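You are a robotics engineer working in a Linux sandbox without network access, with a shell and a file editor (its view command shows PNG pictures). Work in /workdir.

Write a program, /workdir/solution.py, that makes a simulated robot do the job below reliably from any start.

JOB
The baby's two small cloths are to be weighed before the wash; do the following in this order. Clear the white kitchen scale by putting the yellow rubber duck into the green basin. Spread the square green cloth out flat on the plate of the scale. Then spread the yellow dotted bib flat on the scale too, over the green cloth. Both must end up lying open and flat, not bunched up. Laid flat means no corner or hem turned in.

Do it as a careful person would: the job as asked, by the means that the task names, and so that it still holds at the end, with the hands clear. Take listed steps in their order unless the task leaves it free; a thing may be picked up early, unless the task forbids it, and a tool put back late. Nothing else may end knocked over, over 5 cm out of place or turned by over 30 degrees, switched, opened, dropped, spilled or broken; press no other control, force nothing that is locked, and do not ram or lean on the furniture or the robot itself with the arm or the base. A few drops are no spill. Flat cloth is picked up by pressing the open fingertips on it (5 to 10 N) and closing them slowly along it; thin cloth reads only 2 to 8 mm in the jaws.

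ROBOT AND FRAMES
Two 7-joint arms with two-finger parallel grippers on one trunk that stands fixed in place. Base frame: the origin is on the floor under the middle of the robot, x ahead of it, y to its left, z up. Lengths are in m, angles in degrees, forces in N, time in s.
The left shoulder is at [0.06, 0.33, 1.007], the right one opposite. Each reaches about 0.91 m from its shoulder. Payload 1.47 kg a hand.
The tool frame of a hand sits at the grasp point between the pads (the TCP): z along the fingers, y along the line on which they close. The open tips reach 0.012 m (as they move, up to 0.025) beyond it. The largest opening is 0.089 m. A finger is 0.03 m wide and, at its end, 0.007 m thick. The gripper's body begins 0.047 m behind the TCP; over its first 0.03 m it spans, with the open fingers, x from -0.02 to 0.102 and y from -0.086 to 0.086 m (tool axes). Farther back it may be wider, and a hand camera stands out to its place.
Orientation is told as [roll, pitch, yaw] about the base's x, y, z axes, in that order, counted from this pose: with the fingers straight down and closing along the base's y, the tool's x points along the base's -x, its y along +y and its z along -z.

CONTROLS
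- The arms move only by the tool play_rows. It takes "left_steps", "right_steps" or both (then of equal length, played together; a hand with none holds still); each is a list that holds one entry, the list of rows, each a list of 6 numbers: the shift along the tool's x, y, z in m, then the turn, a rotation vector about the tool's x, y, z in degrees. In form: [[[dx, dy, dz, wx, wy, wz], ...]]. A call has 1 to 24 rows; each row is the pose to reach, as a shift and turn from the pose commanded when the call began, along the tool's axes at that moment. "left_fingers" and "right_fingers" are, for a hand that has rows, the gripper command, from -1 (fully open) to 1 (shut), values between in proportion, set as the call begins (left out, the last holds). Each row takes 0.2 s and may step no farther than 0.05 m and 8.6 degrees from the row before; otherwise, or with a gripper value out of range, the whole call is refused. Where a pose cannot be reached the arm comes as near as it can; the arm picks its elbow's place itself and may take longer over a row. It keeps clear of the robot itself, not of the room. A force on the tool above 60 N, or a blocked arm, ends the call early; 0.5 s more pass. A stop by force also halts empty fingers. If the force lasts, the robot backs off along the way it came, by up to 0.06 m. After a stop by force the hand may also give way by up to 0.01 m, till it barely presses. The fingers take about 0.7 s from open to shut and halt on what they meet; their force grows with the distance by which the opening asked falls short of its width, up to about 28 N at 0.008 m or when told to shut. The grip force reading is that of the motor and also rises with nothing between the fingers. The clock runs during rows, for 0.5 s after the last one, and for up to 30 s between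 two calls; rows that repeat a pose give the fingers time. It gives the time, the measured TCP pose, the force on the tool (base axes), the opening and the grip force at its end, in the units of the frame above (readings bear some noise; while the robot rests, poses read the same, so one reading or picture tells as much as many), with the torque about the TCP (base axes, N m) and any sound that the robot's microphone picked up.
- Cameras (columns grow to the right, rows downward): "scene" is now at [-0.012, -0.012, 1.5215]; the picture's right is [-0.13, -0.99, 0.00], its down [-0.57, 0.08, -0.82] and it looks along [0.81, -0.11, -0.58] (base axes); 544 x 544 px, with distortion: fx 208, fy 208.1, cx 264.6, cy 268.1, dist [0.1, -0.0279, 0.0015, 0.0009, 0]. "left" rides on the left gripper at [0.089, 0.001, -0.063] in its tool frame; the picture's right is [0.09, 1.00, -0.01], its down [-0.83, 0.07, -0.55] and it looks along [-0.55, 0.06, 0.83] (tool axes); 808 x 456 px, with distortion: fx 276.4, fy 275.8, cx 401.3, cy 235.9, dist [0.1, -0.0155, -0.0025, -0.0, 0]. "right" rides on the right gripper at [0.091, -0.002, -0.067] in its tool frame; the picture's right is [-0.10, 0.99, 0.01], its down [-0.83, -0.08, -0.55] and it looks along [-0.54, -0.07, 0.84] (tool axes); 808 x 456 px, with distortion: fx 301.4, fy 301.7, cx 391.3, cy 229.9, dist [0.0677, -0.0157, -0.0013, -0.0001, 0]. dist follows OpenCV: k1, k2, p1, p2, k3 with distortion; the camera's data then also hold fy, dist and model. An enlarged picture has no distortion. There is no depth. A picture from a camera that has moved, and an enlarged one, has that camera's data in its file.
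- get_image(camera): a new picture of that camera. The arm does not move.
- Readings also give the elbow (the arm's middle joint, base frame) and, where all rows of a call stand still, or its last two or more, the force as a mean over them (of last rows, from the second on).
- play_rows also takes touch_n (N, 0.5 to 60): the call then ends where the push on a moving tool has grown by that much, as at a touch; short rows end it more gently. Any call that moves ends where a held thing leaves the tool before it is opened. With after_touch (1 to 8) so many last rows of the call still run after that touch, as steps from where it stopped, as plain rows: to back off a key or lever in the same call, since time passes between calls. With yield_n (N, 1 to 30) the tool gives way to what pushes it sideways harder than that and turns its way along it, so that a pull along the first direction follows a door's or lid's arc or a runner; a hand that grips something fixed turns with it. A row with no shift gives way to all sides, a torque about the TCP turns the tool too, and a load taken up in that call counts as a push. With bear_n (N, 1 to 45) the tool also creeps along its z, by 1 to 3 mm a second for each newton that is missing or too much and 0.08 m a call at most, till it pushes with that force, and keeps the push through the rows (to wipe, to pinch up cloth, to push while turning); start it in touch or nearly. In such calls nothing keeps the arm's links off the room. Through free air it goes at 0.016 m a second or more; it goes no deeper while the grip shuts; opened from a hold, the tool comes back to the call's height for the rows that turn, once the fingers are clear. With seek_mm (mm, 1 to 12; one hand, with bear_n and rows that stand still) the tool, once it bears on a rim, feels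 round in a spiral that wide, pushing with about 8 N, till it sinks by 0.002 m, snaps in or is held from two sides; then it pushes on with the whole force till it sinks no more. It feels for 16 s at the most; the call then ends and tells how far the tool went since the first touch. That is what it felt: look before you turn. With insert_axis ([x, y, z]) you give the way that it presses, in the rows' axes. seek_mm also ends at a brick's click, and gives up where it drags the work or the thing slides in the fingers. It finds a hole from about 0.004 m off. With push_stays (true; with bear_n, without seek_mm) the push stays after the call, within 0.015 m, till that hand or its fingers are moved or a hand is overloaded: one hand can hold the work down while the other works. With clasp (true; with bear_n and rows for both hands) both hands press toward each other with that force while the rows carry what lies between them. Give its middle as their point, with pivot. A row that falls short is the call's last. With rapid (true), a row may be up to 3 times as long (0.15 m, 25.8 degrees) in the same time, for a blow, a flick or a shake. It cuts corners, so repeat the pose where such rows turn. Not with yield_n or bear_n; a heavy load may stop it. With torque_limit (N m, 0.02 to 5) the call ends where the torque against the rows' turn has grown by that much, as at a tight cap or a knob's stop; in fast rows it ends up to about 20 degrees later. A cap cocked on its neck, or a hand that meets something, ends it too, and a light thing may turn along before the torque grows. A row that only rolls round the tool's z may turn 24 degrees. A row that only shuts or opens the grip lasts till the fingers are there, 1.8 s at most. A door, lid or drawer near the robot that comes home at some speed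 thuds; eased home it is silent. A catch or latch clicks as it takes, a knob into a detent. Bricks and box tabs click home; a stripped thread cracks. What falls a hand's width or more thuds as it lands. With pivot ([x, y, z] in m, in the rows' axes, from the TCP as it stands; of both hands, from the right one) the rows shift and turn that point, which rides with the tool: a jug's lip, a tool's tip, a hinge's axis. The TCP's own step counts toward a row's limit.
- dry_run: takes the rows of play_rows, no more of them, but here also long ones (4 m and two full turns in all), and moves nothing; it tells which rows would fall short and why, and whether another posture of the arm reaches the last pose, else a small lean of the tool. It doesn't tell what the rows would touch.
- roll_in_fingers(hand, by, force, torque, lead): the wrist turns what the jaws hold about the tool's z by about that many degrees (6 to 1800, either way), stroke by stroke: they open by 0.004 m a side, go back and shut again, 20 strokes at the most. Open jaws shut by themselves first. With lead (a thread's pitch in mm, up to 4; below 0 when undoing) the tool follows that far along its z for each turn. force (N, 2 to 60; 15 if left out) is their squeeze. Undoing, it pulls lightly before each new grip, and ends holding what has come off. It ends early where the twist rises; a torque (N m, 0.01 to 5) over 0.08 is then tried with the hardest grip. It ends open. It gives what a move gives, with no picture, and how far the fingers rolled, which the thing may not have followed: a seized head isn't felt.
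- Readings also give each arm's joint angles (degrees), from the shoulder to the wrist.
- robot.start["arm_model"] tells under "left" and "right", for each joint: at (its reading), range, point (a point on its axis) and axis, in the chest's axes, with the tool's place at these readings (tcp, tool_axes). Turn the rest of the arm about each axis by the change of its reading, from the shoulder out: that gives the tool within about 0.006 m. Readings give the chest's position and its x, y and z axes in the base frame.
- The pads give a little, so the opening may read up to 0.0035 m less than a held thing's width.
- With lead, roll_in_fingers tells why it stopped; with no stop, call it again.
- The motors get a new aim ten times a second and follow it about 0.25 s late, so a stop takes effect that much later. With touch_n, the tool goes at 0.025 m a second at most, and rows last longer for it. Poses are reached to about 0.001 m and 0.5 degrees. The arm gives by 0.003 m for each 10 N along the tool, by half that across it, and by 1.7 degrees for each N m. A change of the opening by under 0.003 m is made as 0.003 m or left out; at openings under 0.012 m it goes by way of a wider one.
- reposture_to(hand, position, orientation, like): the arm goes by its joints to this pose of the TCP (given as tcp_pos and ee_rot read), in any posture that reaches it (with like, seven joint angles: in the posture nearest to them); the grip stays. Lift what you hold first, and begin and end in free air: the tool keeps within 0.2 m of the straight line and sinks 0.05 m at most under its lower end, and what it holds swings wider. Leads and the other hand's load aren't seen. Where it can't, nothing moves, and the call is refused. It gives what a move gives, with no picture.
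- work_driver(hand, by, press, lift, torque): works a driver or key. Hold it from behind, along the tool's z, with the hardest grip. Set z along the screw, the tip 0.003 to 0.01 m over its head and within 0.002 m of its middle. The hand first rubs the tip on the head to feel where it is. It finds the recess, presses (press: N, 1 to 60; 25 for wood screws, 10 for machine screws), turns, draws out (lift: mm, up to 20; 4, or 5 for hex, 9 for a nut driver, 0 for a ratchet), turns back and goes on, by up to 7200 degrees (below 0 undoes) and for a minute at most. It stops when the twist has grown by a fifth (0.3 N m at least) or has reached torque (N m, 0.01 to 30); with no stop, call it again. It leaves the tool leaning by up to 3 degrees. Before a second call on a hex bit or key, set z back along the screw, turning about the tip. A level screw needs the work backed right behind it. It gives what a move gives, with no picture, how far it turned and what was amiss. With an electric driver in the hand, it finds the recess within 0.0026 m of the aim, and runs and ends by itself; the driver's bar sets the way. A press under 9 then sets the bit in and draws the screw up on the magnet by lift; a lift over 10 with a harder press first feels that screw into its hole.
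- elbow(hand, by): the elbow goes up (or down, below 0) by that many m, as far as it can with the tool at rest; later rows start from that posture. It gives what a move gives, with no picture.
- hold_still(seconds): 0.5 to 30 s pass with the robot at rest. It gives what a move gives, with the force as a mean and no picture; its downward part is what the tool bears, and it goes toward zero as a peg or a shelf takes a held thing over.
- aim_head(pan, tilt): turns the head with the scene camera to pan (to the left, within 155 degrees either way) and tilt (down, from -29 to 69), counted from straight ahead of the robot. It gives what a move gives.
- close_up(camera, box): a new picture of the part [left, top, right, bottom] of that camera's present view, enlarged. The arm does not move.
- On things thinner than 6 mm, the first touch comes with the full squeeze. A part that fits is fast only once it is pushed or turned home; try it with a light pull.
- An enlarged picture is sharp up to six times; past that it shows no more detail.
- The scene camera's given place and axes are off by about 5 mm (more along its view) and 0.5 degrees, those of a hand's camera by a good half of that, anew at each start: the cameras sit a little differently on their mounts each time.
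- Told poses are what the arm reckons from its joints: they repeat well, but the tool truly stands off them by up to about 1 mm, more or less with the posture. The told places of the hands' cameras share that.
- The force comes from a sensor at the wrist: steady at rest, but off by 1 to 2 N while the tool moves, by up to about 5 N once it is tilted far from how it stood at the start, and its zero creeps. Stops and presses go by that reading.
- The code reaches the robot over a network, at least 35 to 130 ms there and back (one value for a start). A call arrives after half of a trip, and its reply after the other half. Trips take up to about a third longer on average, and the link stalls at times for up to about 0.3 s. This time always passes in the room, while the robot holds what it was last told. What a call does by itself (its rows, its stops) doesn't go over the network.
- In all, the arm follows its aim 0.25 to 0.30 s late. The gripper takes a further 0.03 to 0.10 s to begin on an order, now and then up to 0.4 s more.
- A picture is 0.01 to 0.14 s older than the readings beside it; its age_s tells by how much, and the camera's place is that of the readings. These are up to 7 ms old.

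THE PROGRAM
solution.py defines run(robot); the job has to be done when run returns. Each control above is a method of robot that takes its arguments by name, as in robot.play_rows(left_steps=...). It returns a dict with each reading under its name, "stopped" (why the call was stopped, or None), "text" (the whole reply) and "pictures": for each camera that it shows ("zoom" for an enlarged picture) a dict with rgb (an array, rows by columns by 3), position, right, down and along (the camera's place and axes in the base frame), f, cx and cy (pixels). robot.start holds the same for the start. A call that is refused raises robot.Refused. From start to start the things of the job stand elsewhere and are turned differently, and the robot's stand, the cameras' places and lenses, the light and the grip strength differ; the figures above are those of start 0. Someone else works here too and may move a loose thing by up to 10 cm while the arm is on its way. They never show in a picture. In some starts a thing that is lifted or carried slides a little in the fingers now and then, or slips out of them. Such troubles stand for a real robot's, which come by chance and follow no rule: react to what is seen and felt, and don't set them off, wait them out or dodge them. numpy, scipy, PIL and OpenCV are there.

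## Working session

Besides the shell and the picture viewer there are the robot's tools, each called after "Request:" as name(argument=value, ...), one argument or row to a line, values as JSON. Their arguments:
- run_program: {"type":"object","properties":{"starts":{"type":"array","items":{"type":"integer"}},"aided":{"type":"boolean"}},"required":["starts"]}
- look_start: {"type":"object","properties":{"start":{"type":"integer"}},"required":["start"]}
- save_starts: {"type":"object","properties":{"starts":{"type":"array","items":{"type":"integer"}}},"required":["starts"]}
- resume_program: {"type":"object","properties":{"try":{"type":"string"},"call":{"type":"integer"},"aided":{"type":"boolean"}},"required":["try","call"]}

Start 0 reads:
time: 0.0
left_tcp_pos: [0.3483, 0.1786, 1.1213]
left_ee_rot: [0.2, 0.0, -0.1]
left_force: [0.0, 0.0, 0.0]
left_moment: [0.0, 0.0, 0.0]
left_grip_width: 0.0889
left_grip_force: 0.1
left_joint angles: [57.2, -30.8, -20.4, 117.8, -10.4, 91.5, -140.9]
left_elbow: [0.0169, 0.431, 1.2841]
right_tcp_pos: [0.372, -0.1229, 1.1516]
right_ee_rot: [0.1, 0.0, 0.0]
right_force: [0.0, 0.0, 0.0]
right_moment: [0.0, 0.0, 0.0]
right_grip_width: 0.0889
right_grip_force: 0.0
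right_joint angles: [58.1, -19.1, -19.0, 104.5, -6.1, 93.5, -140.3]
right_elbow: [0.0491, -0.381, 1.2999]
chest position: [0.0001, -0.0, 1.007]
chest axes: [[1.0, 0.0003, 0.0], [-0.0003, 1.0, 0.0], [0.0, 0.0, 1.0]]
head pan, tilt: [-7.6, 35.2]
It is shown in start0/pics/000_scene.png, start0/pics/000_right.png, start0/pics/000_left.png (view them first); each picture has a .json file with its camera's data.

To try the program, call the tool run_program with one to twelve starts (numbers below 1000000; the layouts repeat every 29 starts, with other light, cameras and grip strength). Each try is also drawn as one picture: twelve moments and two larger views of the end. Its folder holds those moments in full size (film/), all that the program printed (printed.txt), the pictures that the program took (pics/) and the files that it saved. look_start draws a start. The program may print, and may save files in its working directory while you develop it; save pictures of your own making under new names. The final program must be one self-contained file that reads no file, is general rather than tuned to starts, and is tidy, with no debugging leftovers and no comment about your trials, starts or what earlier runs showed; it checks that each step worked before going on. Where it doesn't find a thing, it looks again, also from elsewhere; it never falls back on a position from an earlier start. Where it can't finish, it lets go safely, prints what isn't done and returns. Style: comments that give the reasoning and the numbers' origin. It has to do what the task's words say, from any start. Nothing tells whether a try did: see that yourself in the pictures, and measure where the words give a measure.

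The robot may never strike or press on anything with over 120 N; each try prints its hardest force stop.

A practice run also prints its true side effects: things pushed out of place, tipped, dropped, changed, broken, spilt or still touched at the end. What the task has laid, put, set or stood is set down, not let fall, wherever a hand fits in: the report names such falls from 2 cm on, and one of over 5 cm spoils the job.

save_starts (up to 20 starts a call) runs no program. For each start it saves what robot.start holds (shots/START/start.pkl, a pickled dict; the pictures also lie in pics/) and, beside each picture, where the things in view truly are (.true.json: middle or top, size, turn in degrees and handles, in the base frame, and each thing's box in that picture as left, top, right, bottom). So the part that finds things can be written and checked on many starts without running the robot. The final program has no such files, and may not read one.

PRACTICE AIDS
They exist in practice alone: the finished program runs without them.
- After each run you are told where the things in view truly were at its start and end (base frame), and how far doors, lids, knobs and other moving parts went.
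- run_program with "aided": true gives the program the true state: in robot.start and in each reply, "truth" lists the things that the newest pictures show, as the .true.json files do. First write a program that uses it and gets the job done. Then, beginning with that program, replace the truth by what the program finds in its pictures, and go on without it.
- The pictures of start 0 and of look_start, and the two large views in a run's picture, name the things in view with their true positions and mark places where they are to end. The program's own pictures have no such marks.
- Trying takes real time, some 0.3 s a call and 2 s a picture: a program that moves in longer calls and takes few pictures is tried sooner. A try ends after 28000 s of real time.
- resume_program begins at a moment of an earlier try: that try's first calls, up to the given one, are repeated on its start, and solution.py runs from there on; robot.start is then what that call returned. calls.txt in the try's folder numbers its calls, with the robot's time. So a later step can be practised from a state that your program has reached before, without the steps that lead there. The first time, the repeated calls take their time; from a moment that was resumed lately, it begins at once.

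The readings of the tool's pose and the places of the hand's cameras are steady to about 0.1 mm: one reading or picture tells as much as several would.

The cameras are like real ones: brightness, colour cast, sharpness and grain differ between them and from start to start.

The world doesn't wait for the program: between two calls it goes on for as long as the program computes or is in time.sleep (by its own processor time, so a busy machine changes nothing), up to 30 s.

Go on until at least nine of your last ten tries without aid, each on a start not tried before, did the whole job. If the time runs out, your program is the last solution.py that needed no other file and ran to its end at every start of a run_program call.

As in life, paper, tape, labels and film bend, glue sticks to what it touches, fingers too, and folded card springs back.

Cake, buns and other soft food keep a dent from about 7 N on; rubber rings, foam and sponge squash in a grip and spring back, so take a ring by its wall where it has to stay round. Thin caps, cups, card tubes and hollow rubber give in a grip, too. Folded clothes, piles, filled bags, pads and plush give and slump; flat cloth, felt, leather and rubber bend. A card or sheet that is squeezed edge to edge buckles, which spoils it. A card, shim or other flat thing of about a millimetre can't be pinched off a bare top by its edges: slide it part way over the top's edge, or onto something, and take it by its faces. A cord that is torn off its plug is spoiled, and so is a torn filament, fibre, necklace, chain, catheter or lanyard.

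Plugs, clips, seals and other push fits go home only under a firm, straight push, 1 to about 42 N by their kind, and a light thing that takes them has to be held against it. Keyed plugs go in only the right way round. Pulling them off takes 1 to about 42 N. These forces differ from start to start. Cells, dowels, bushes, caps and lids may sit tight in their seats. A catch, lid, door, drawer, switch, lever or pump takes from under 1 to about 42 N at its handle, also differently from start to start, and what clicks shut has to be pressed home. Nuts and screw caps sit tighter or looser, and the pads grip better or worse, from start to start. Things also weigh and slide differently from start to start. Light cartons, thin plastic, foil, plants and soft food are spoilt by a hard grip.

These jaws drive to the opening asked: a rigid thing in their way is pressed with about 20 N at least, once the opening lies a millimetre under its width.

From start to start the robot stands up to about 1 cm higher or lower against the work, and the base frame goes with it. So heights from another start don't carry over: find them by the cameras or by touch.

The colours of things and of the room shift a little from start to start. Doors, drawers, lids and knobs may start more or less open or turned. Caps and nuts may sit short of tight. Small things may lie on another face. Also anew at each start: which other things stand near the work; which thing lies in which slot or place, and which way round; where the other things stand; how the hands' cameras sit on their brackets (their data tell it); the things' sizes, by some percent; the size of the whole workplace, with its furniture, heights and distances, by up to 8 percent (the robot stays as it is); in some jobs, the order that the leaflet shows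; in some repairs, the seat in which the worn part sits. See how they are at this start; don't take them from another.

```bash
cd /workdir; ls -laR . | head -50; cat start0/pics/*.json; nproc; free -g; python3 -V
```

```text
.:
total 16
drwxr-xr-x  4 agent agent 4096 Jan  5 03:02 .
drwxr-xr-x 22 root  root  4096 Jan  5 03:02 ..
drwxr-xr-x  2 agent agent 4096 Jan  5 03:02 pics
drwxr-xr-x  3 agent agent 4096 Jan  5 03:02 start0

./pics:
total 8
drwxr-xr-x 2 agent agent 4096 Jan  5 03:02 .
drwxr-xr-x 4 agent agent 4096 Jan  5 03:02 ..

./start0:
total 12
drwxr-xr-x 3 agent agent 4096 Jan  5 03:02 .
drwxr-xr-x 4 agent agent 4096 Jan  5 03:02 ..
drwxr-xr-x 2 agent agent 4096 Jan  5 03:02 pics

./start0/pics:
total 1392
drwxr-xr-x 2 agent agent   4096 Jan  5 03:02 .
drwxr-xr-x 3 agent agent   4096 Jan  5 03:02 ..
-rw-r--r-- 1 agent agent    269 Jan  1  1970 000_left.json
-rw-r--r-- 1 agent agent 527010 Jan  1  1970 000_left.png
-rw-r--r-- 1 agent agent    278 Jan  1  1970 000_right.json
-rw-r--r-- 1 agent agent 496883 Jan  1  1970 000_right.png
-rw-r--r-- 1 agent agent    273 Jan  1  1970 000_scene.json
-rw-r--r-- 1 agent agent 376405 Jan  1  1970 000_scene.png
{"position": [0.2586, 0.1783, 1.184], "right": [-0.0855, 0.9962, 0.0119], "down": [0.8286, 0.0645, 0.556], "along": [0.5531, 0.0574, -0.8312], "f": 276.4, "cx": 401.3, "cy": 235.9, "fy": 275.8, "dist": [0.1, -0.0155, -0.0025, -0.0, 0], "model": "radial", "age_s": 0.02}{"position": [0.281, -0.1247, 1.2185], "right": [0.1049, 0.9944, -0.0116], "down": [0.8338, -0.0815, 0.5461], "along": [0.542, -0.067, -0.8377], "f": 301.4, "cx": 391.3, "cy": 229.9, "fy": 301.7, "dist": [0.0677, -0.0157, -0.0013, -0.0001, 0], "model": "radial", "age_s": 0.031}{"position": [-0.012, -0.012, 1.5215], "right": [-0.1319, -0.9913, 0.0], "down":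 [-0.5712, 0.076, -0.8173], "along": [0.8101, -0.1078, -0.5763], "f": 208.0, "cx": 264.6, "cy": 268.1, "fy": 208.1, "dist": [0.1, -0.0279, 0.0015, 0.0009, 0], "model": "radial", "age_s": 0.023}2
               total        used        free      shared  buff/cache   available
Mem:               3           0           3           0           0           3
Swap:              0           0           0
Python 3.13.15
```

View /workdir/start0/pics/000_scene.png

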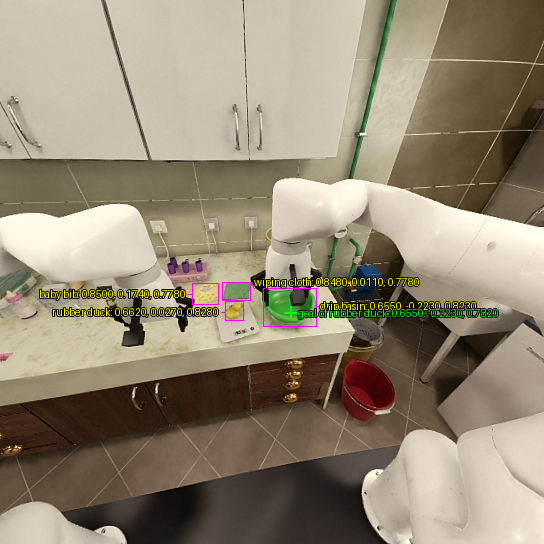

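View /workdir/start0/pics/000_right.png

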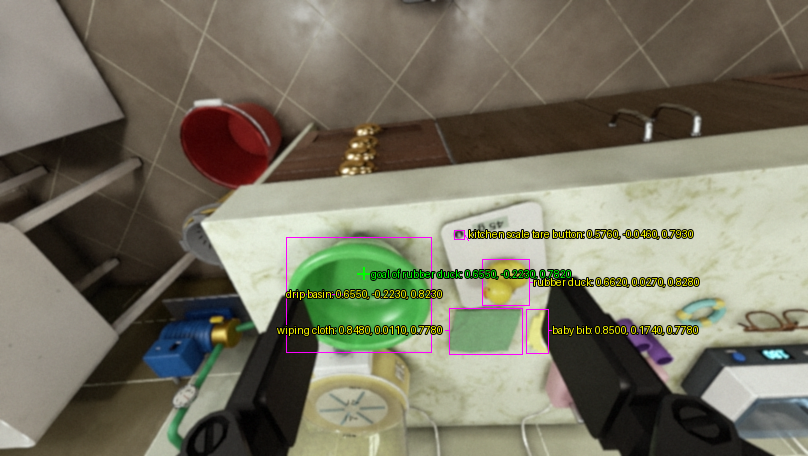

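View /workdir/start0/pics/000_left.png

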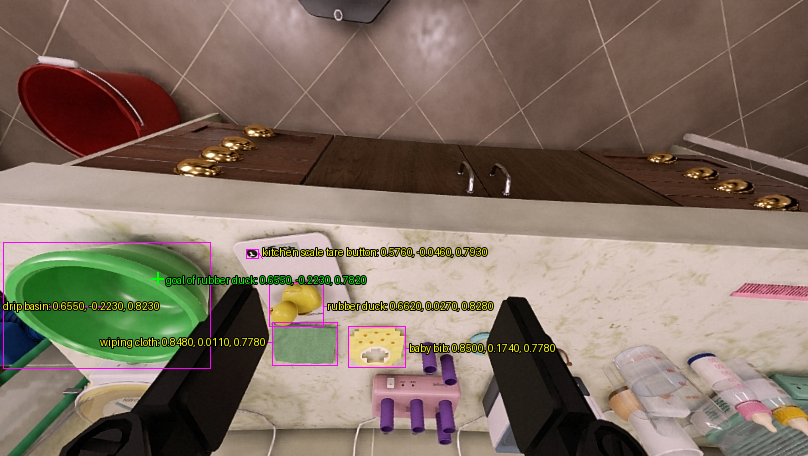

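Request:
save_starts(
  starts=[0,1,2,3,4,5,6,7,8,9,10,11,12,13,14,15,16,17,18,19],
)

```text
shots/0: start.pkl, pics/000_scene.true.json, pics/000_right.true.json, pics/000_left.true.json
shots/1: start.pkl, pics/000_scene.true.json, pics/000_right.true.json, pics/000_left.true.json
shots/2: start.pkl, pics/000_scene.true.json, pics/000_right.true.json, pics/000_left.true.json
shots/3: start.pkl, pics/000_scene.true.json, pics/000_right.true.json, pics/000_left.true.json
shots/4: start.pkl, pics/000_scene.true.json, pics/000_right.true.json, pics/000_left.true.json
shots/5: start.pkl, pics/000_scene.true.json, pics/000_right.true.json, pics/000_left.true.json
shots/6: start.pkl, pics/000_scene.true.json, pics/000_right.true.json, pics/000_left.true.json
shots/7: start.pkl, pics/000_scene.true.json, pics/000_right.true.json, pics/000_left.true.json
shots/8: start.pkl, pics/000_scene.true.json, pics/000_right.true.json, pics/000_left.true.json
shots/9: start.pkl, pics/000_scene.true.json, pics/000_right.true.json, pics/000_left.true.json
shots/10: start.pkl, pics/000_scene.true.json, pics/000_right.true.json, pics/000_left.true.json
shots/11: start.pkl, pics/000_scene.true.json, pics/000_right.true.json, pics/000_left.true.json
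shots/12: start.pkl, pics/000_scene.true.json, pics/000_right.true.json, pics/000_left.true.json
shots/13: start.pkl, pics/000_scene.true.json, pics/000_right.true.json, pics/000_left.true.json
shots/14: start.pkl, pics/000_scene.true.json, pics/000_right.true.json, pics/000_left.true.json
shots/15: start.pkl, pics/000_scene.true.json, pics/000_right.true.json, pics/000_left.true.json
shots/16: start.pkl, pics/000_scene.true.json, pics/000_right.true.json, pics/000_left.true.json
shots/17: start.pkl, pics/000_scene.true.json, pics/000_right.true.json, pics/000_left.true.json
shots/18: start.pkl, pics/000_scene.true.json, pics/000_right.true.json, pics/000_left.true.json
shots/19: start.pkl, pics/000_scene.true.json, pics/000_right.true.json, pics/000_left.true.json
```

```bash
cd /workdir; ls -R shots/0; cat shots/0/pics/*true.json; pip list 2>/dev/null
```

```text
shots/0:
pics
start.pkl

shots/0/pics:
000_left.json
000_left.png
000_left.true.json
000_right.json
000_right.png
000_right.true.json
000_scene.json
000_scene.png
000_scene.true.json
{"time_s": 0.0, "things": [{"name": "rubber duck", "centre": [0.662, 0.027, 0.828], "size": [0.083, 0.065, 0.072], "yaw": -77.0, "tilt": 0, "foot_top_z": [0.792, 0.864], "box": [269, 282, 323, 326]}, {"name": "drip basin", "centre": [0.655, -0.223, 0.823], "size": [0.239, 0.239, 0.096], "yaw": 75.0, "tilt": 0, "foot_top_z": [0.775, 0.871], "box": [3, 242, 210, 368]}, {"name": "wiping cloth", "centre": [0.848, 0.011, 0.778], "corners": [[0.917, 0.071, 0.778], [0.786, 0.085, 0.778], [0.777, -0.047, 0.778], [0.907, -0.061, 0.78]], "top_z": 0.781, "own_corners": [[0.786, 0.085, 0.778], [0.777, -0.047, 0.778], [0.907, -0.061, 0.78], [0.917, 0.071, 0.778]], "lies_open": 1.0, "box": [272, 322, 337, 365]}, {"name": "kitchen scale pan",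 "top": [0.662, 0.027, 0.792], "size": [0.14, 0.134], "yaw": -77.0}, {"name": "baby bib", "centre": [0.85, 0.174, 0.778], "corners": [[0.917, 0.125, 0.778], [0.921, 0.218, 0.778], [0.787, 0.225, 0.778], [0.793, 0.123, 0.778]], "top_z": 0.78, "own_corners": [[0.787, 0.225, 0.778], [0.793, 0.123, 0.778], [0.917, 0.125, 0.778], [0.911, 0.227, 0.778]], "lies_open": 1.0, "box": [348, 326, 405, 367]}, {"name": "kitchen scale tare button", "centre": [0.576, -0.046, 0.793], "handles": [[0.576, -0.046, 0.795]], "moves": "slides", "axis": [0.0, 0.0, -1.0], "now": -0.0, "shut_open": [0.0, 0.002], "box": [246, 249, 258, 258]}]}{"time_s": 0.0, "things": [{"name": "rubber duck", "centre": [0.662, 0.027, 0.828], "size": [0.083, 0.065, 0.072], "yaw": -77.0, "tilt": 0, "foot_top_z": [0.792, 0.864], "box": [482, 259, 529, 305]}, {"name": "drip basin", "centre": [0.655, -0.223, 0.823], "size": [0.239, 0.239, 0.096], "yaw": 75.0, "tilt": 0, "foot_top_z": [0.775, 0.871], "box": [286, 237, 431, 352]}, {"name": "wiping cloth", "centre": [0.848, 0.011, 0.778], "corners": [[0.917, 0.071, 0.778], [0.786, 0.085, 0.778], [0.777, -0.047, 0.778], [0.907, -0.061, 0.78]], "top_z": 0.781, "own_corners": [[0.786, 0.085, 0.778], [0.777, -0.047, 0.778], [0.907, -0.061, 0.78], [0.917, 0.071, 0.778]], "lies_open": 1.0, "box": [449, 308, 522, 354]}, {"name": "kitchen scale pan", "top": [0.662, 0.027, 0.792], "size": [0.14, 0.134], "yaw": -77.0}, {"name": "baby bib", "centre": [0.85, 0.174, 0.778], "corners": [[0.917, 0.125, 0.778], [0.921, 0.218, 0.778], [0.787, 0.225, 0.778], [0.793, 0.123, 0.778]], "top_z": 0.78, "own_corners": [[0.787, 0.225, 0.778], [0.793, 0.123, 0.778], [0.917, 0.125, 0.778], [0.911, 0.227, 0.778]], "lies_open": 1.0, "box": [526, 309, 548, 353]}, {"name": "kitchen scale tare button", "centre":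 [0.576, -0.046, 0.793], "handles": [[0.576, -0.046, 0.795]], "moves": "slides", "axis": [0.0, 0.0, -1.0], "now": -0.0, "shut_open": [0.0, 0.002], "box": [454, 230, 464, 239]}]}{"time_s": 0.0, "things": [{"name": "rubber duck", "centre": [0.662, 0.027, 0.828], "size": [0.083, 0.065, 0.072], "yaw": -77.0, "tilt": 0, "foot_top_z": [0.792, 0.864], "box": [225, 301, 243, 320]}, {"name": "drip basin", "centre": [0.655, -0.223, 0.823], "size": [0.239, 0.239, 0.096], "yaw": 75.0, "tilt": 0, "foot_top_z": [0.775, 0.871], "box": [263, 288, 316, 326]}, {"name": "wiping cloth", "centre": [0.848, 0.011, 0.778], "corners": [[0.917, 0.071, 0.778], [0.786, 0.085, 0.778], [0.777, -0.047, 0.778], [0.907, -0.061, 0.78]], "top_z": 0.781, "own_corners": [[0.786, 0.085, 0.778], [0.777, -0.047, 0.778], [0.907, -0.061, 0.78], [0.917, 0.071, 0.778]], "lies_open": 1.0, "box": [222, 282, 250, 300]}, {"name": "kitchen scale pan", "top": [0.662, 0.027, 0.792], "size": [0.14, 0.134], "yaw": -77.0}, {"name": "baby bib", "centre": [0.85, 0.174, 0.778], "corners": [[0.917, 0.125, 0.778], [0.921, 0.218, 0.778], [0.787, 0.225, 0.778], [0.793, 0.123, 0.778]], "top_z": 0.78, "own_corners": [[0.787, 0.225, 0.778], [0.793, 0.123, 0.778], [0.917, 0.125, 0.778], [0.911, 0.227, 0.778]], "lies_open": 1.0, "box": [192, 283, 218, 304]}, {"name": "kitchen scale tare button", "centre": [0.576, -0.046, 0.793], "handles": [[0.576, -0.046, 0.795]], "moves": "slides", "axis": [0.0, 0.0, -1.0], "now": -0.0, "shut_open": [0.0, 0.002]}]}
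```

```bash
cd /workdir; cat > /tmp/t.py <<'E'
import json,pickle,numpy as np
for s in range(20):
    d=pickle.load(open(f'shots/{s}/start.pkl','rb'))
    T={}
    for c in ['scene','left','right']:
        for t in json.load(open(f'shots/{s}/pics/000_{c}.true.json'))['things']: T[t['name']]=t
    print('==',s,d['left_tcp_pos'],d['right_tcp_pos'],d.get('head pan, tilt'))
    for n,t in T.items():
        ex=''
        if 'own_corners' in t:
            c=np.array(t['own_corners']);e=c[1]-c[0];e2=c[2]-c[1]
            ex=f"{np.linalg.norm(e):.3f} {np.linalg.norm(e2):.3f} ang {np.degrees(np.arctan2(e2[1],e2[0])):.0f} top {t['top_z']} open {t['lies_open']}"
        print('  ',n,t.get('centre',t.get('top')),t.get('size',''),t.get('yaw',''),t.get('foot_top_z',''),ex)
d=pickle.load(open(f'shots/0/start.pkl','rb'))
for k,v in d.items():
    if k!='pictures': print(k,':',v)
print({k:(v if k!='rgb' else v.shape) for k,v in d['pictures']['left'].items()})
E
python3 /tmp/t.py; python3 -c "
import cv2,scipy,numpy;print(cv2.__version__,scipy.__version__,numpy.__version__)"; python3 -c "import matplotlib"; python3 -c "import mujoco"
```

```text
== 0 [0.3483, 0.1786, 1.1213] [0.372, -0.1229, 1.1516] [-7.6, 35.2]
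   rubber duck [0.662, 0.027, 0.828] [0.083, 0.065, 0.072] -77.0 [0.792, 0.864] 
   drip basin [0.655, -0.223, 0.823] [0.239, 0.239, 0.096] 75.0 [0.775, 0.871] 
   wiping cloth [0.848, 0.011, 0.778]    0.132 0.131 ang -6 top 0.781 open 1.0
   kitchen scale pan [0.662, 0.027, 0.792] [0.14, 0.134] -77.0  
   baby bib [0.85, 0.174, 0.778]    0.102 0.124 ang 1 top 0.78 open 1.0
   kitchen scale tare button [0.576, -0.046, 0.793]    
== 1 [0.341, 0.1919, 1.1467] [0.3785, -0.1002, 1.0985] [-3.1, 50.7]
   rubber duck [0.532, 0.129, 0.82] [0.082, 0.065, 0.072] -96.0 [0.784, 0.856] 
   drip basin [0.587, -0.12, 0.815] [0.238, 0.238, 0.095] 115.0 [0.767, 0.862] 
   wiping cloth [0.729, 0.133, 0.77]    0.131 0.129 ang -2 top 0.773 open 1.0
   kitchen scale pan [0.532, 0.129, 0.784] [0.139, 0.133] -96.0  
   baby bib [0.72, 0.295, 0.77]    0.102 0.123 ang 5 top 0.772 open 1.0
   kitchen scale tare button [0.428, 0.087, 0.785]    
   kitchen scale [0.515, 0.131, 0.776] [0.162, 0.209, 0.017] -96.0 [0.767, 0.784] 
== 2 [0.4136, 0.2077, 1.1588] [0.4251, -0.1828, 1.0601] [-3.1, 49.5]
   rubber duck [0.508, 0.058, 0.802] [0.081, 0.064, 0.071] -80.0 [0.767, 0.838] 
   drip basin [0.459, -0.171, 0.797] [0.234, 0.234, 0.094] -112.0 [0.75, 0.844] 
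   wiping cloth [0.688, 0.05, 0.753]    0.129 0.128 ang -9 top 0.756 open 1.0
   kitchen scale pan [0.508, 0.058, 0.767] [0.137, 0.131] -80.0  
   baby bib [0.7, 0.21, 0.753]    0.100 0.121 ang -3 top 0.755 open 1.0
   kitchen scale tare button [0.42, -0.009, 0.768]    
   baby clothes washer timer [0.65, -0.245, 0.788]    
   baby clothes washer lid [0.796, -0.254, 0.994]    
   kitchen scale [0.491, 0.055, 0.759] [0.159, 0.206, 0.017] -80.0 [0.75, 0.767] 
== 3 [0.4216, 0.1916, 1.146] [0.3594, -0.1551, 1.0857] [-15.7, 61.4]
   rubber duck [0.504, -0.004, 0.801] [0.08, 0.063, 0.07] -74.0 [0.767, 0.836] 
   drip basin [0.502, -0.23, 0.796] [0.231, 0.231, 0.092] 11.0 [0.75, 0.842] 
   wiping cloth [0.684, 0.01, 0.753]    0.127 0.126 ang -0 top 0.756 open 1.0
   kitchen scale pan [0.504, -0.004, 0.767] [0.135, 0.129] -74.0  
   baby bib [0.671, 0.167, 0.753]    0.099 0.120 ang 6 top 0.754 open 1.0
   kitchen scale tare button [0.426, -0.08, 0.768]    
   kitchen scale [0.488, -0.008, 0.758] [0.157, 0.203, 0.017] -74.0 [0.75, 0.767] 
== 4 [0.3482, 0.1781, 1.1427] [0.378, -0.1022, 1.0636] [-8.2, 48.1]
   rubber duck [0.619, 0.073, 0.806] [0.081, 0.064, 0.071] -88.0 [0.771, 0.841] 
   drip basin [0.633, -0.187, 0.801] [0.235, 0.235, 0.094] -69.0 [0.754, 0.848] 
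   wiping cloth [0.792, 0.071, 0.757]    0.129 0.128 ang -1 top 0.759 open 1.0
   kitchen scale pan [0.619, 0.073, 0.771] [0.137, 0.132] -88.0  
   baby bib [0.779, 0.231, 0.757]    0.100 0.122 ang 6 top 0.758 open 1.0
   kitchen scale tare button [0.523, 0.019, 0.772]    
   kitchen scale [0.602, 0.073, 0.762] [0.16, 0.207, 0.017] -88.0 [0.754, 0.771] 
== 5 [0.3857, 0.0682, 1.1848] [0.3414, -0.1923, 1.1568] [-16.8, 41.5]
   rubber duck [0.571, -0.09, 0.825] [0.083, 0.065, 0.072] -96.0 [0.789, 0.861] 
   drip basin [0.54, -0.306, 0.819] [0.239, 0.239, 0.096] -109.0 [0.771, 0.867] 
   wiping cloth [0.759, -0.105, 0.774]    0.132 0.130 ang -10 top 0.777 open 1.0
   kitchen scale pan [0.571, -0.09, 0.789] [0.14, 0.134] -96.0  
   baby bib [0.773, 0.057, 0.774]    0.102 0.124 ang -4 top 0.776 open 1.0
   kitchen scale tare button [0.466, -0.131, 0.79]    
   kitchen scale [0.554, -0.088, 0.78] [0.163, 0.211, 0.017] -96.0 [0.771, 0.789] 
== 6 [0.4089, 0.3225, 1.0859] [0.3873, -0.0571, 1.0757] [1.7, 43.8]
   rubber duck [0.56, 0.164, 0.803] [0.08, 0.063, 0.069] -84.0 [0.769, 0.838] 
   drip basin [0.562, -0.048, 0.798] [0.23, 0.23, 0.092] -89.0 [0.752, 0.844] 
   wiping cloth [0.741, 0.194, 0.755]    0.127 0.126 ang 0 top 0.758 open 1.0
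   kitchen scale pan [0.56, 0.164, 0.769] [0.134, 0.129] -84.0  
   baby bib [0.727, 0.35, 0.755]    0.098 0.120 ang 6 top 0.756 open 1.0
   kitchen scale tare button [0.469, 0.104, 0.77]    
   kitchen scale [0.543, 0.162, 0.76] [0.157, 0.203, 0.017] -84.0 [0.752, 0.769] 
== 7 [0.3589, 0.1567, 1.1746] [0.3674, -0.1342, 1.085] [-3.4, 58.4]
   rubber duck [0.534, 0.054, 0.82] [0.082, 0.064, 0.071] -91.0 [0.784, 0.856] 
   drip basin [0.528, -0.176, 0.814] [0.237, 0.237, 0.095] -83.0 [0.767, 0.862] 
   wiping cloth [0.707, 0.081, 0.77]    0.130 0.130 ang -3 top 0.773 open 1.0
   kitchen scale pan [0.534, 0.054, 0.784] [0.138, 0.133] -91.0  
   baby bib [0.702, 0.243, 0.77]    0.101 0.123 ang 3 top 0.772 open 1.0
   kitchen scale tare button [0.435, 0.004, 0.785]    
   kitchen scale [0.517, 0.054, 0.776] [0.161, 0.208, 0.017] -91.0 [0.767, 0.784] 
   baby clothes washer timer [0.702, -0.22, 0.805]    
== 8 [0.3124, 0.2363, 1.166] [0.3892, -0.0451, 1.076] [-0.1, 43.6]
   rubber duck [0.509, 0.123, 0.809] [0.08, 0.063, 0.07] -76.0 [0.774, 0.844] 
   drip basin [0.504, -0.104, 0.804] [0.232, 0.232, 0.093] -89.0 [0.757, 0.85] 
   wiping cloth [0.687, 0.147, 0.76]    0.128 0.126 ang -3 top 0.763 open 1.0
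   kitchen scale pan [0.509, 0.123, 0.774] [0.135, 0.13] -76.0  
   baby bib [0.682, 0.305, 0.76]    0.099 0.120 ang 3 top 0.762 open 1.0
   kitchen scale tare button [0.428, 0.05, 0.775]    
   kitchen scale [0.493, 0.119, 0.766] [0.158, 0.204, 0.017] -76.0 [0.757, 0.774] 
   baby clothes washer timer [0.682, -0.148, 0.794]    
== 9 [0.3808, 0.0926, 1.1381] [0.4031, -0.2275, 1.0947] [-13.4, 44.1]
   rubber duck [0.599, -0.046, 0.803] [0.081, 0.063, 0.07] -77.0 [0.768, 0.838] 
   drip basin [0.597, -0.302, 0.798] [0.233, 0.233, 0.093] -106.0 [0.751, 0.845] 
   wiping cloth [0.792, -0.048, 0.754]    0.129 0.128 ang -6 top 0.757 open 1.0
   kitchen scale pan [0.599, -0.046, 0.768] [0.136, 0.131] -77.0  
   baby bib [0.794, 0.111, 0.754]    0.099 0.121 ang 1 top 0.756 open 1.0
   kitchen scale tare button [0.517, -0.118, 0.769]    
   kitchen scale [0.583, -0.05, 0.76] [0.159, 0.205, 0.017] -77.0 [0.751, 0.768] 
== 10 [0.3913, 0.2469, 1.1014] [0.3644, -0.1429, 1.1721] [-8.3, 54.4]
   rubber duck [0.482, 0.062, 0.819] [0.082, 0.064, 0.071] -66.0 [0.783, 0.854] 
   drip basin [0.521, -0.191, 0.813] [0.236, 0.236, 0.095] -75.0 [0.766, 0.86] 
   wiping cloth [0.669, 0.068, 0.769]    0.130 0.130 ang -1 top 0.772 open 1.0
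   kitchen scale pan [0.482, 0.062, 0.783] [0.138, 0.132] -66.0  
   baby bib [0.656, 0.229, 0.769]    0.101 0.123 ang 6 top 0.77 open 1.0
   kitchen scale [0.466, 0.056, 0.774] [0.161, 0.208, 0.017] -66.0 [0.766, 0.783] 
   kitchen scale tare button [0.413, -0.025, 0.784]    
   heated roller [0.672, 0.325, 0.794] [0.032, 0.032, 0.057] -93.0 [0.766, 0.823] 
== 11 [0.4193, 0.1964, 1.0863] [0.3814, -0.0902, 1.1482] [-1.7, 56.0]
   rubber duck [0.558, 0.081, 0.805] [0.08, 0.063, 0.07] -76.0 [0.77, 0.84] 
   drip basin [0.592, -0.151, 0.8] [0.232, 0.232, 0.093] -89.0 [0.754, 0.846] 
   wiping cloth [0.741, 0.077, 0.756]    0.128 0.127 ang -1 top 0.759 open 1.0
   kitchen scale pan [0.558, 0.081, 0.77] [0.135, 0.13] -76.0  
   baby bib [0.73, 0.235, 0.756]    0.099 0.120 ang 6 top 0.758 open 1.0
   kitchen scale [0.542, 0.077, 0.762] [0.158, 0.204, 0.017] -76.0 [0.754, 0.77] 
   kitchen scale tare button [0.477, 0.008, 0.771]    
== 12 [0.3179, 0.0391, 1.1651] [0.3896, -0.2496, 1.1132] [-14.9, 50.9]
   rubber duck [0.51, -0.101, 0.802] [0.081, 0.064, 0.071] -100.0 [0.767, 0.838] 
   drip basin [0.492, -0.344, 0.797] [0.234, 0.234, 0.094] -108.0 [0.75, 0.844] 
   wiping cloth [0.693, -0.095, 0.753]    0.129 0.129 ang -9 top 0.756 open 1.0
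   kitchen scale pan [0.51, -0.101, 0.767] [0.137, 0.131] -100.0  
   baby bib [0.702, 0.065, 0.753]    0.101 0.121 ang -2 top 0.754 open 1.0
   kitchen scale tare button [0.405, -0.135, 0.768]    
   kitchen scale [0.494, -0.098, 0.758] [0.159, 0.206, 0.017] -100.0 [0.75, 0.767] 
   baby clothes washer timer [0.659, -0.391, 0.788]    
== 13 [0.4266, 0.242, 1.0884] [0.387, -0.0629, 1.0835] [3.8, 45.3]
   rubber duck [0.545, 0.118, 0.82] [0.081, 0.064, 0.071] -91.0 [0.785, 0.856] 
   drip basin [0.545, -0.125, 0.815] [0.235, 0.235, 0.094] -93.0 [0.768, 0.862] 
   wiping cloth [0.723, 0.137, 0.771]    0.129 0.128 ang -5 top 0.774 open 1.0
   kitchen scale pan [0.545, 0.118, 0.785] [0.137, 0.131] -91.0  
   baby bib [0.722, 0.297, 0.771]    0.100 0.122 ang 2 top 0.772 open 1.0
   kitchen scale tare button [0.447, 0.068, 0.786]    
   kitchen scale [0.528, 0.119, 0.776] [0.16, 0.207, 0.017] -91.0 [0.768, 0.785] 
   baby clothes washer timer [0.71, -0.161, 0.805]    
   heated roller [0.718, 0.393, 0.796] [0.032, 0.032, 0.056] -41.0 [0.768, 0.824] 
== 14 [0.374, 0.1174, 1.1523] [0.3712, -0.1258, 1.1756] [-13.0, 44.8]
   rubber duck [0.675, 0.02, 0.835] [0.083, 0.066, 0.073] -90.0 [0.799, 0.871] 
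   drip basin [0.654, -0.231, 0.829] [0.241, 0.241, 0.096] -78.0 [0.781, 0.878] 
   wiping cloth [0.846, -0.028, 0.784]    0.133 0.132 ang -12 top 0.787 open 1.0
   kitchen scale pan [0.675, 0.02, 0.799] [0.141, 0.135] -90.0  
   baby bib [0.866, 0.135, 0.784]    0.103 0.126 ang -5 top 0.786 open 1.0
   kitchen scale tare button [0.574, -0.032, 0.8]    
== 15 [0.3603, 0.2905, 1.1434] [0.386, -0.0642, 1.1222] [-2.5, 47.5]
   rubber duck [0.515, 0.152, 0.807] [0.081, 0.064, 0.071] -93.0 [0.771, 0.843] 
   drip basin [0.548, -0.087, 0.802] [0.236, 0.236, 0.094] -84.0 [0.755, 0.849] 
   wiping cloth [0.704, 0.149, 0.757]    0.130 0.129 ang -0 top 0.76 open 1.0
   kitchen scale pan [0.515, 0.152, 0.771] [0.138, 0.132] -93.0  
   baby bib [0.692, 0.31, 0.757]    0.100 0.123 ang 6 top 0.759 open 1.0
   kitchen scale tare button [0.414, 0.105, 0.772]    
   kitchen scale [0.498, 0.153, 0.763] [0.16, 0.207, 0.017] -93.0 [0.755, 0.771] 
== 16 [0.3694, 0.1289, 1.1366] [0.3522, -0.171, 1.1025] [-18.5, 49.2]
   rubber duck [0.527, -0.023, 0.797] [0.08, 0.063, 0.07] -92.0 [0.763, 0.832] 
   drip basin [0.55, -0.242, 0.792] [0.231, 0.231, 0.092] -103.0 [0.746, 0.838] 
   wiping cloth [0.695, -0.025, 0.749]    0.127 0.126 ang -4 top 0.752 open 1.0
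   kitchen scale pan [0.527, -0.023, 0.763] [0.135, 0.129] -92.0  
   baby bib [0.691, 0.133, 0.749]    0.099 0.119 ang 3 top 0.75 open 1.0
   kitchen scale tare button [0.429, -0.071, 0.764]    
   kitchen scale [0.51, -0.023, 0.754] [0.157, 0.203, 0.017] -92.0 [0.746, 0.763] 
== 17 [0.3612, 0.2896, 1.1408] [0.3833, -0.08, 1.1124] [6.4, 47.7]
   rubber duck [0.612, 0.177, 0.826] [0.083, 0.065, 0.072] -94.0 [0.79, 0.862] 
   drip basin [0.61, -0.062, 0.821] [0.239, 0.239, 0.096] -95.0 [0.773, 0.868] 
   wiping cloth [0.797, 0.18, 0.776]    0.132 0.131 ang -2 top 0.779 open 1.0
   kitchen scale pan [0.612, 0.177, 0.79] [0.14, 0.134] -94.0  
   baby bib [0.786, 0.343, 0.776]    0.102 0.124 ang 5 top 0.777 open 1.0
   kitchen scale tare button [0.509, 0.131, 0.791]    
   kitchen scale [0.595, 0.178, 0.781] [0.163, 0.21, 0.017] -94.0 [0.773, 0.79] 
== 18 [0.338, 0.1975, 1.12] [0.3187, -0.0338, 1.1463] [2.3, 51.8]
   rubber duck [0.509, 0.143, 0.808] [0.082, 0.064, 0.071] -76.0 [0.773, 0.844] 
   drip basin [0.512, -0.12, 0.803] [0.236, 0.236, 0.094] -83.0 [0.756, 0.85] 
   wiping cloth [0.694, 0.13, 0.759]    0.130 0.130 ang -3 top 0.762 open 1.0
   kitchen scale pan [0.509, 0.143, 0.773] [0.138, 0.132] -76.0  
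   baby bib [0.687, 0.291, 0.759]    0.101 0.123 ang 4 top 0.76 open 1.0
   kitchen scale tare button [0.427, 0.069, 0.774]    
   kitchen scale [0.493, 0.139, 0.764] [0.161, 0.208, 0.017] -76.0 [0.756, 0.773] 
== 19 [0.3718, 0.1195, 1.1861] [0.3612, -0.1517, 1.1052] [-12.8, 49.5]
   rubber duck [0.506, -0.022, 0.831] [0.083, 0.066, 0.073] -93.0 [0.795, 0.868] 
   drip basin [0.464, -0.252, 0.826] [0.241, 0.241, 0.097] -95.0 [0.778, 0.874] 
   wiping cloth [0.683, -0.021, 0.781]    0.134 0.131 ang -8 top 0.784 open 1.0
   kitchen scale pan [0.506, -0.022, 0.795] [0.141, 0.135] -93.0  
   baby bib [0.693, 0.144, 0.781]    0.103 0.125 ang -2 top 0.782 open 1.0
   kitchen scale tare button [0.403, -0.07, 0.796]    
   kitchen scale [0.489, -0.021, 0.786] [0.164, 0.212, 0.017] -93.0 [0.778, 0.795] 
   baby clothes washer timer [0.65, -0.326, 0.816]    
stopped : None
text : time: 0.0
left_tcp_pos: [0.3483, 0.1786, 1.1213]
left_ee_rot: [0.2, 0.0, -0.1]
left_force: [0.0, 0.0, 0.0]
left_moment: [0.0, 0.0, 0.0]
left_grip_width: 0.0889
left_grip_force: 0.1
left_joint angles: [57.2, -30.8, -20.4, 117.8, -10.4, 91.5, -140.9]
left_elbow: [0.0169, 0.431, 1.2841]
right_tcp_pos: [0.372, -0.1229, 1.1516]
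right_ee_rot: [0.1, 0.0, 0.0]
right_force: [0.0, 0.0, 0.0]
right_moment: [0.0, 0.0, 0.0]
right_grip_width: 0.0889
right_grip_force: 0.0
right_joint angles: [58.1, -19.1, -19.0, 104.5, -6.1, 93.5, -140.3]
right_elbow: [0.0491, -0.381, 1.2999]
chest position: [0.0001, -0.0, 1.007]
chest axes: [[1.0, 0.0003, 0.0], [-0.0003, 1.0, 0.0], [0.0, 0.0, 1.0]]
head pan, tilt: [-7.6, 35.2]
time : 0.0
left_tcp_pos : [0.3483, 0.1786, 1.1213]
left_ee_rot : [0.2, 0.0, -0.1]
left_force : [0.0, 0.0, 0.0]
left_moment : [0.0, 0.0, 0.0]
left_grip_width : 0.0889
left_grip_force : 0.1
left_joint angles : [57.2, -30.8, -20.4, 117.8, -10.4, 91.5, -140.9]
left_elbow : [0.0169, 0.431, 1.2841]
right_tcp_pos : [0.372, -0.1229, 1.1516]
right_ee_rot : [0.1, 0.0, 0.0]
right_force : [0.0, 0.0, 0.0]
right_moment : [0.0, 0.0, 0.0]
right_grip_width : 0.0889
right_grip_force : 0.0
right_joint angles : [58.1, -19.1, -19.0, 104.5, -6.1, 93.5, -140.3]
right_elbow : [0.0491, -0.381, 1.2999]
chest position : [0.0001, -0.0, 1.007]
chest axes : [[1.0, 0.0003, 0.0], [-0.0003, 1.0, 0.0], [0.0, 0.0, 1.0]]
head pan, tilt : [-7.6, 35.2]
arm_model : {'left': {'at': [57.19, -30.82, -20.36, 117.83, -10.43, 91.49, -140.87], 'range': [[-175.0, 175.0], [-116.0, 118.0], [-175.0, 175.0], [-3.0, 181.0], [-175.0, 175.0], [-95.0, 178.0], [-175.0, 175.0]], 'point': [[0.06, 0.33, 0.0], [0.06, 0.33, 0.0], [-0.0213, 0.4562, 0.2516], [0.0169, 0.4305, 0.2768], [0.2894, 0.2257, 0.3613], [0.2894, 0.2257, 0.3613], [0.3482, 0.1779, 0.2641]], 'axis': [[0.0, 0.0, -1.0], [0.8405, 0.5419, 0.0], [0.2776, -0.4306, -0.8588], [0.626, 0.7591, -0.1783], [-0.774, 0.6327, -0.0239], [0.6328, 0.7743, 0.0027], [0.0, -0.0034, 1.0]], 'slides': [False, False, False, False, False, False, False], 'tcp': [0.3482, 0.1785, 0.1143], 'tool_axes': [[-1.0, 0.0022, 0.0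], [0.0022, 1.0, 0.0034], [0.0, 0.0034, -1.0]]}, 'right': {'at': [58.13, -19.11, -19.03, 104.54, -6.12, 93.5, -140.25], 'range': [[-175.0, 175.0], [-116.0, 118.0], [-175.0, 175.0], [-3.0, 181.0], [-175.0, 175.0], [-95.0, 178.0], [-175.0, 175.0]], 'point': [[0.06, -0.33, 0.0], [0.06, -0.33, 0.0], [0.0094, -0.4115, 0.2768], [0.0486, -0.3807, 0.2931], [0.3133, -0.1718, 0.3914], [0.3133, -0.1718, 0.3914], [0.3718, -0.1232, 0.2945]], 'axis': [[0.0, 0.0, 1.0], [-0.8493, 0.5279, 0.0], [-0.1729, -0.2781, 0.9449], [-0.6402, 0.7608, 0.1068], [0.768, 0.6375, 0.0625], [-0.6387, 0.7694, 0.0005], [0.0008, 0.0013, -1.0]], 'slides': [False, False, False, False, False, False, False], 'tcp': [0.3719, -0.123, 0.1447], 'tool_axes': [[-1.0, 0.0009, -0.0008], [0.0009, 1.0, 0.0013], [0.0008, 0.0013, -1.0]]}}
{'position': array([0.2586, 0.1783, 1.184 ]), 'right': array([-0.0855,  0.9962,  0.0119]), 'down': array([0.8286, 0.0645, 0.556 ]), 'along': array([ 0.5531,  0.0574, -0.8312]), 'f': 276.4, 'cx': 401.3, 'cy': 235.9, 'fy': 275.8, 'dist': array([ 0.1   , -0.0155, -0.0025, -0.    ,  0.    ]), 'model': 'radial', 'age_s': 0.02, 'rgb': (456, 808, 3)}
4.12.0 1.16.1 2.3.5Traceback (most recent call last):
  File "<string>", line 1, in <module>
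    import matplotlib
ModuleNotFoundError: No module named 'matplotlib'
```

```bash
cd /workdir; mkdir -p w; cat > /tmp/m.py <<'E'
import cv2,numpy as np
for k,cam in enumerate(['left','right']):
  for b in range(2):
    ims=[cv2.imread(f'shots/{s}/pics/000_{cam}.png') for s in range(b*10,b*10+10)]
    ims=[i[130:] for i in ims]
    cv2.imwrite(f'w/m_{cam}{b}.png',np.vstack([np.hstack(ims[i:i+2]) for i in range(0,10,2)]))
ims=[cv2.imread(f'shots/{s}/pics/000_scene.png')[150:400,140:420] for s in range(20)]
cv2.imwrite('w/m_scene.png',cv2.resize(np.vstack([np.hstack(ims[i:i+5]) for i in range(0,20,5)]),None,fx=1.4,fy=1.4,interpolation=cv2.INTER_CUBIC))
E
python3 /tmp/m.py
```

```text
(no output)
```

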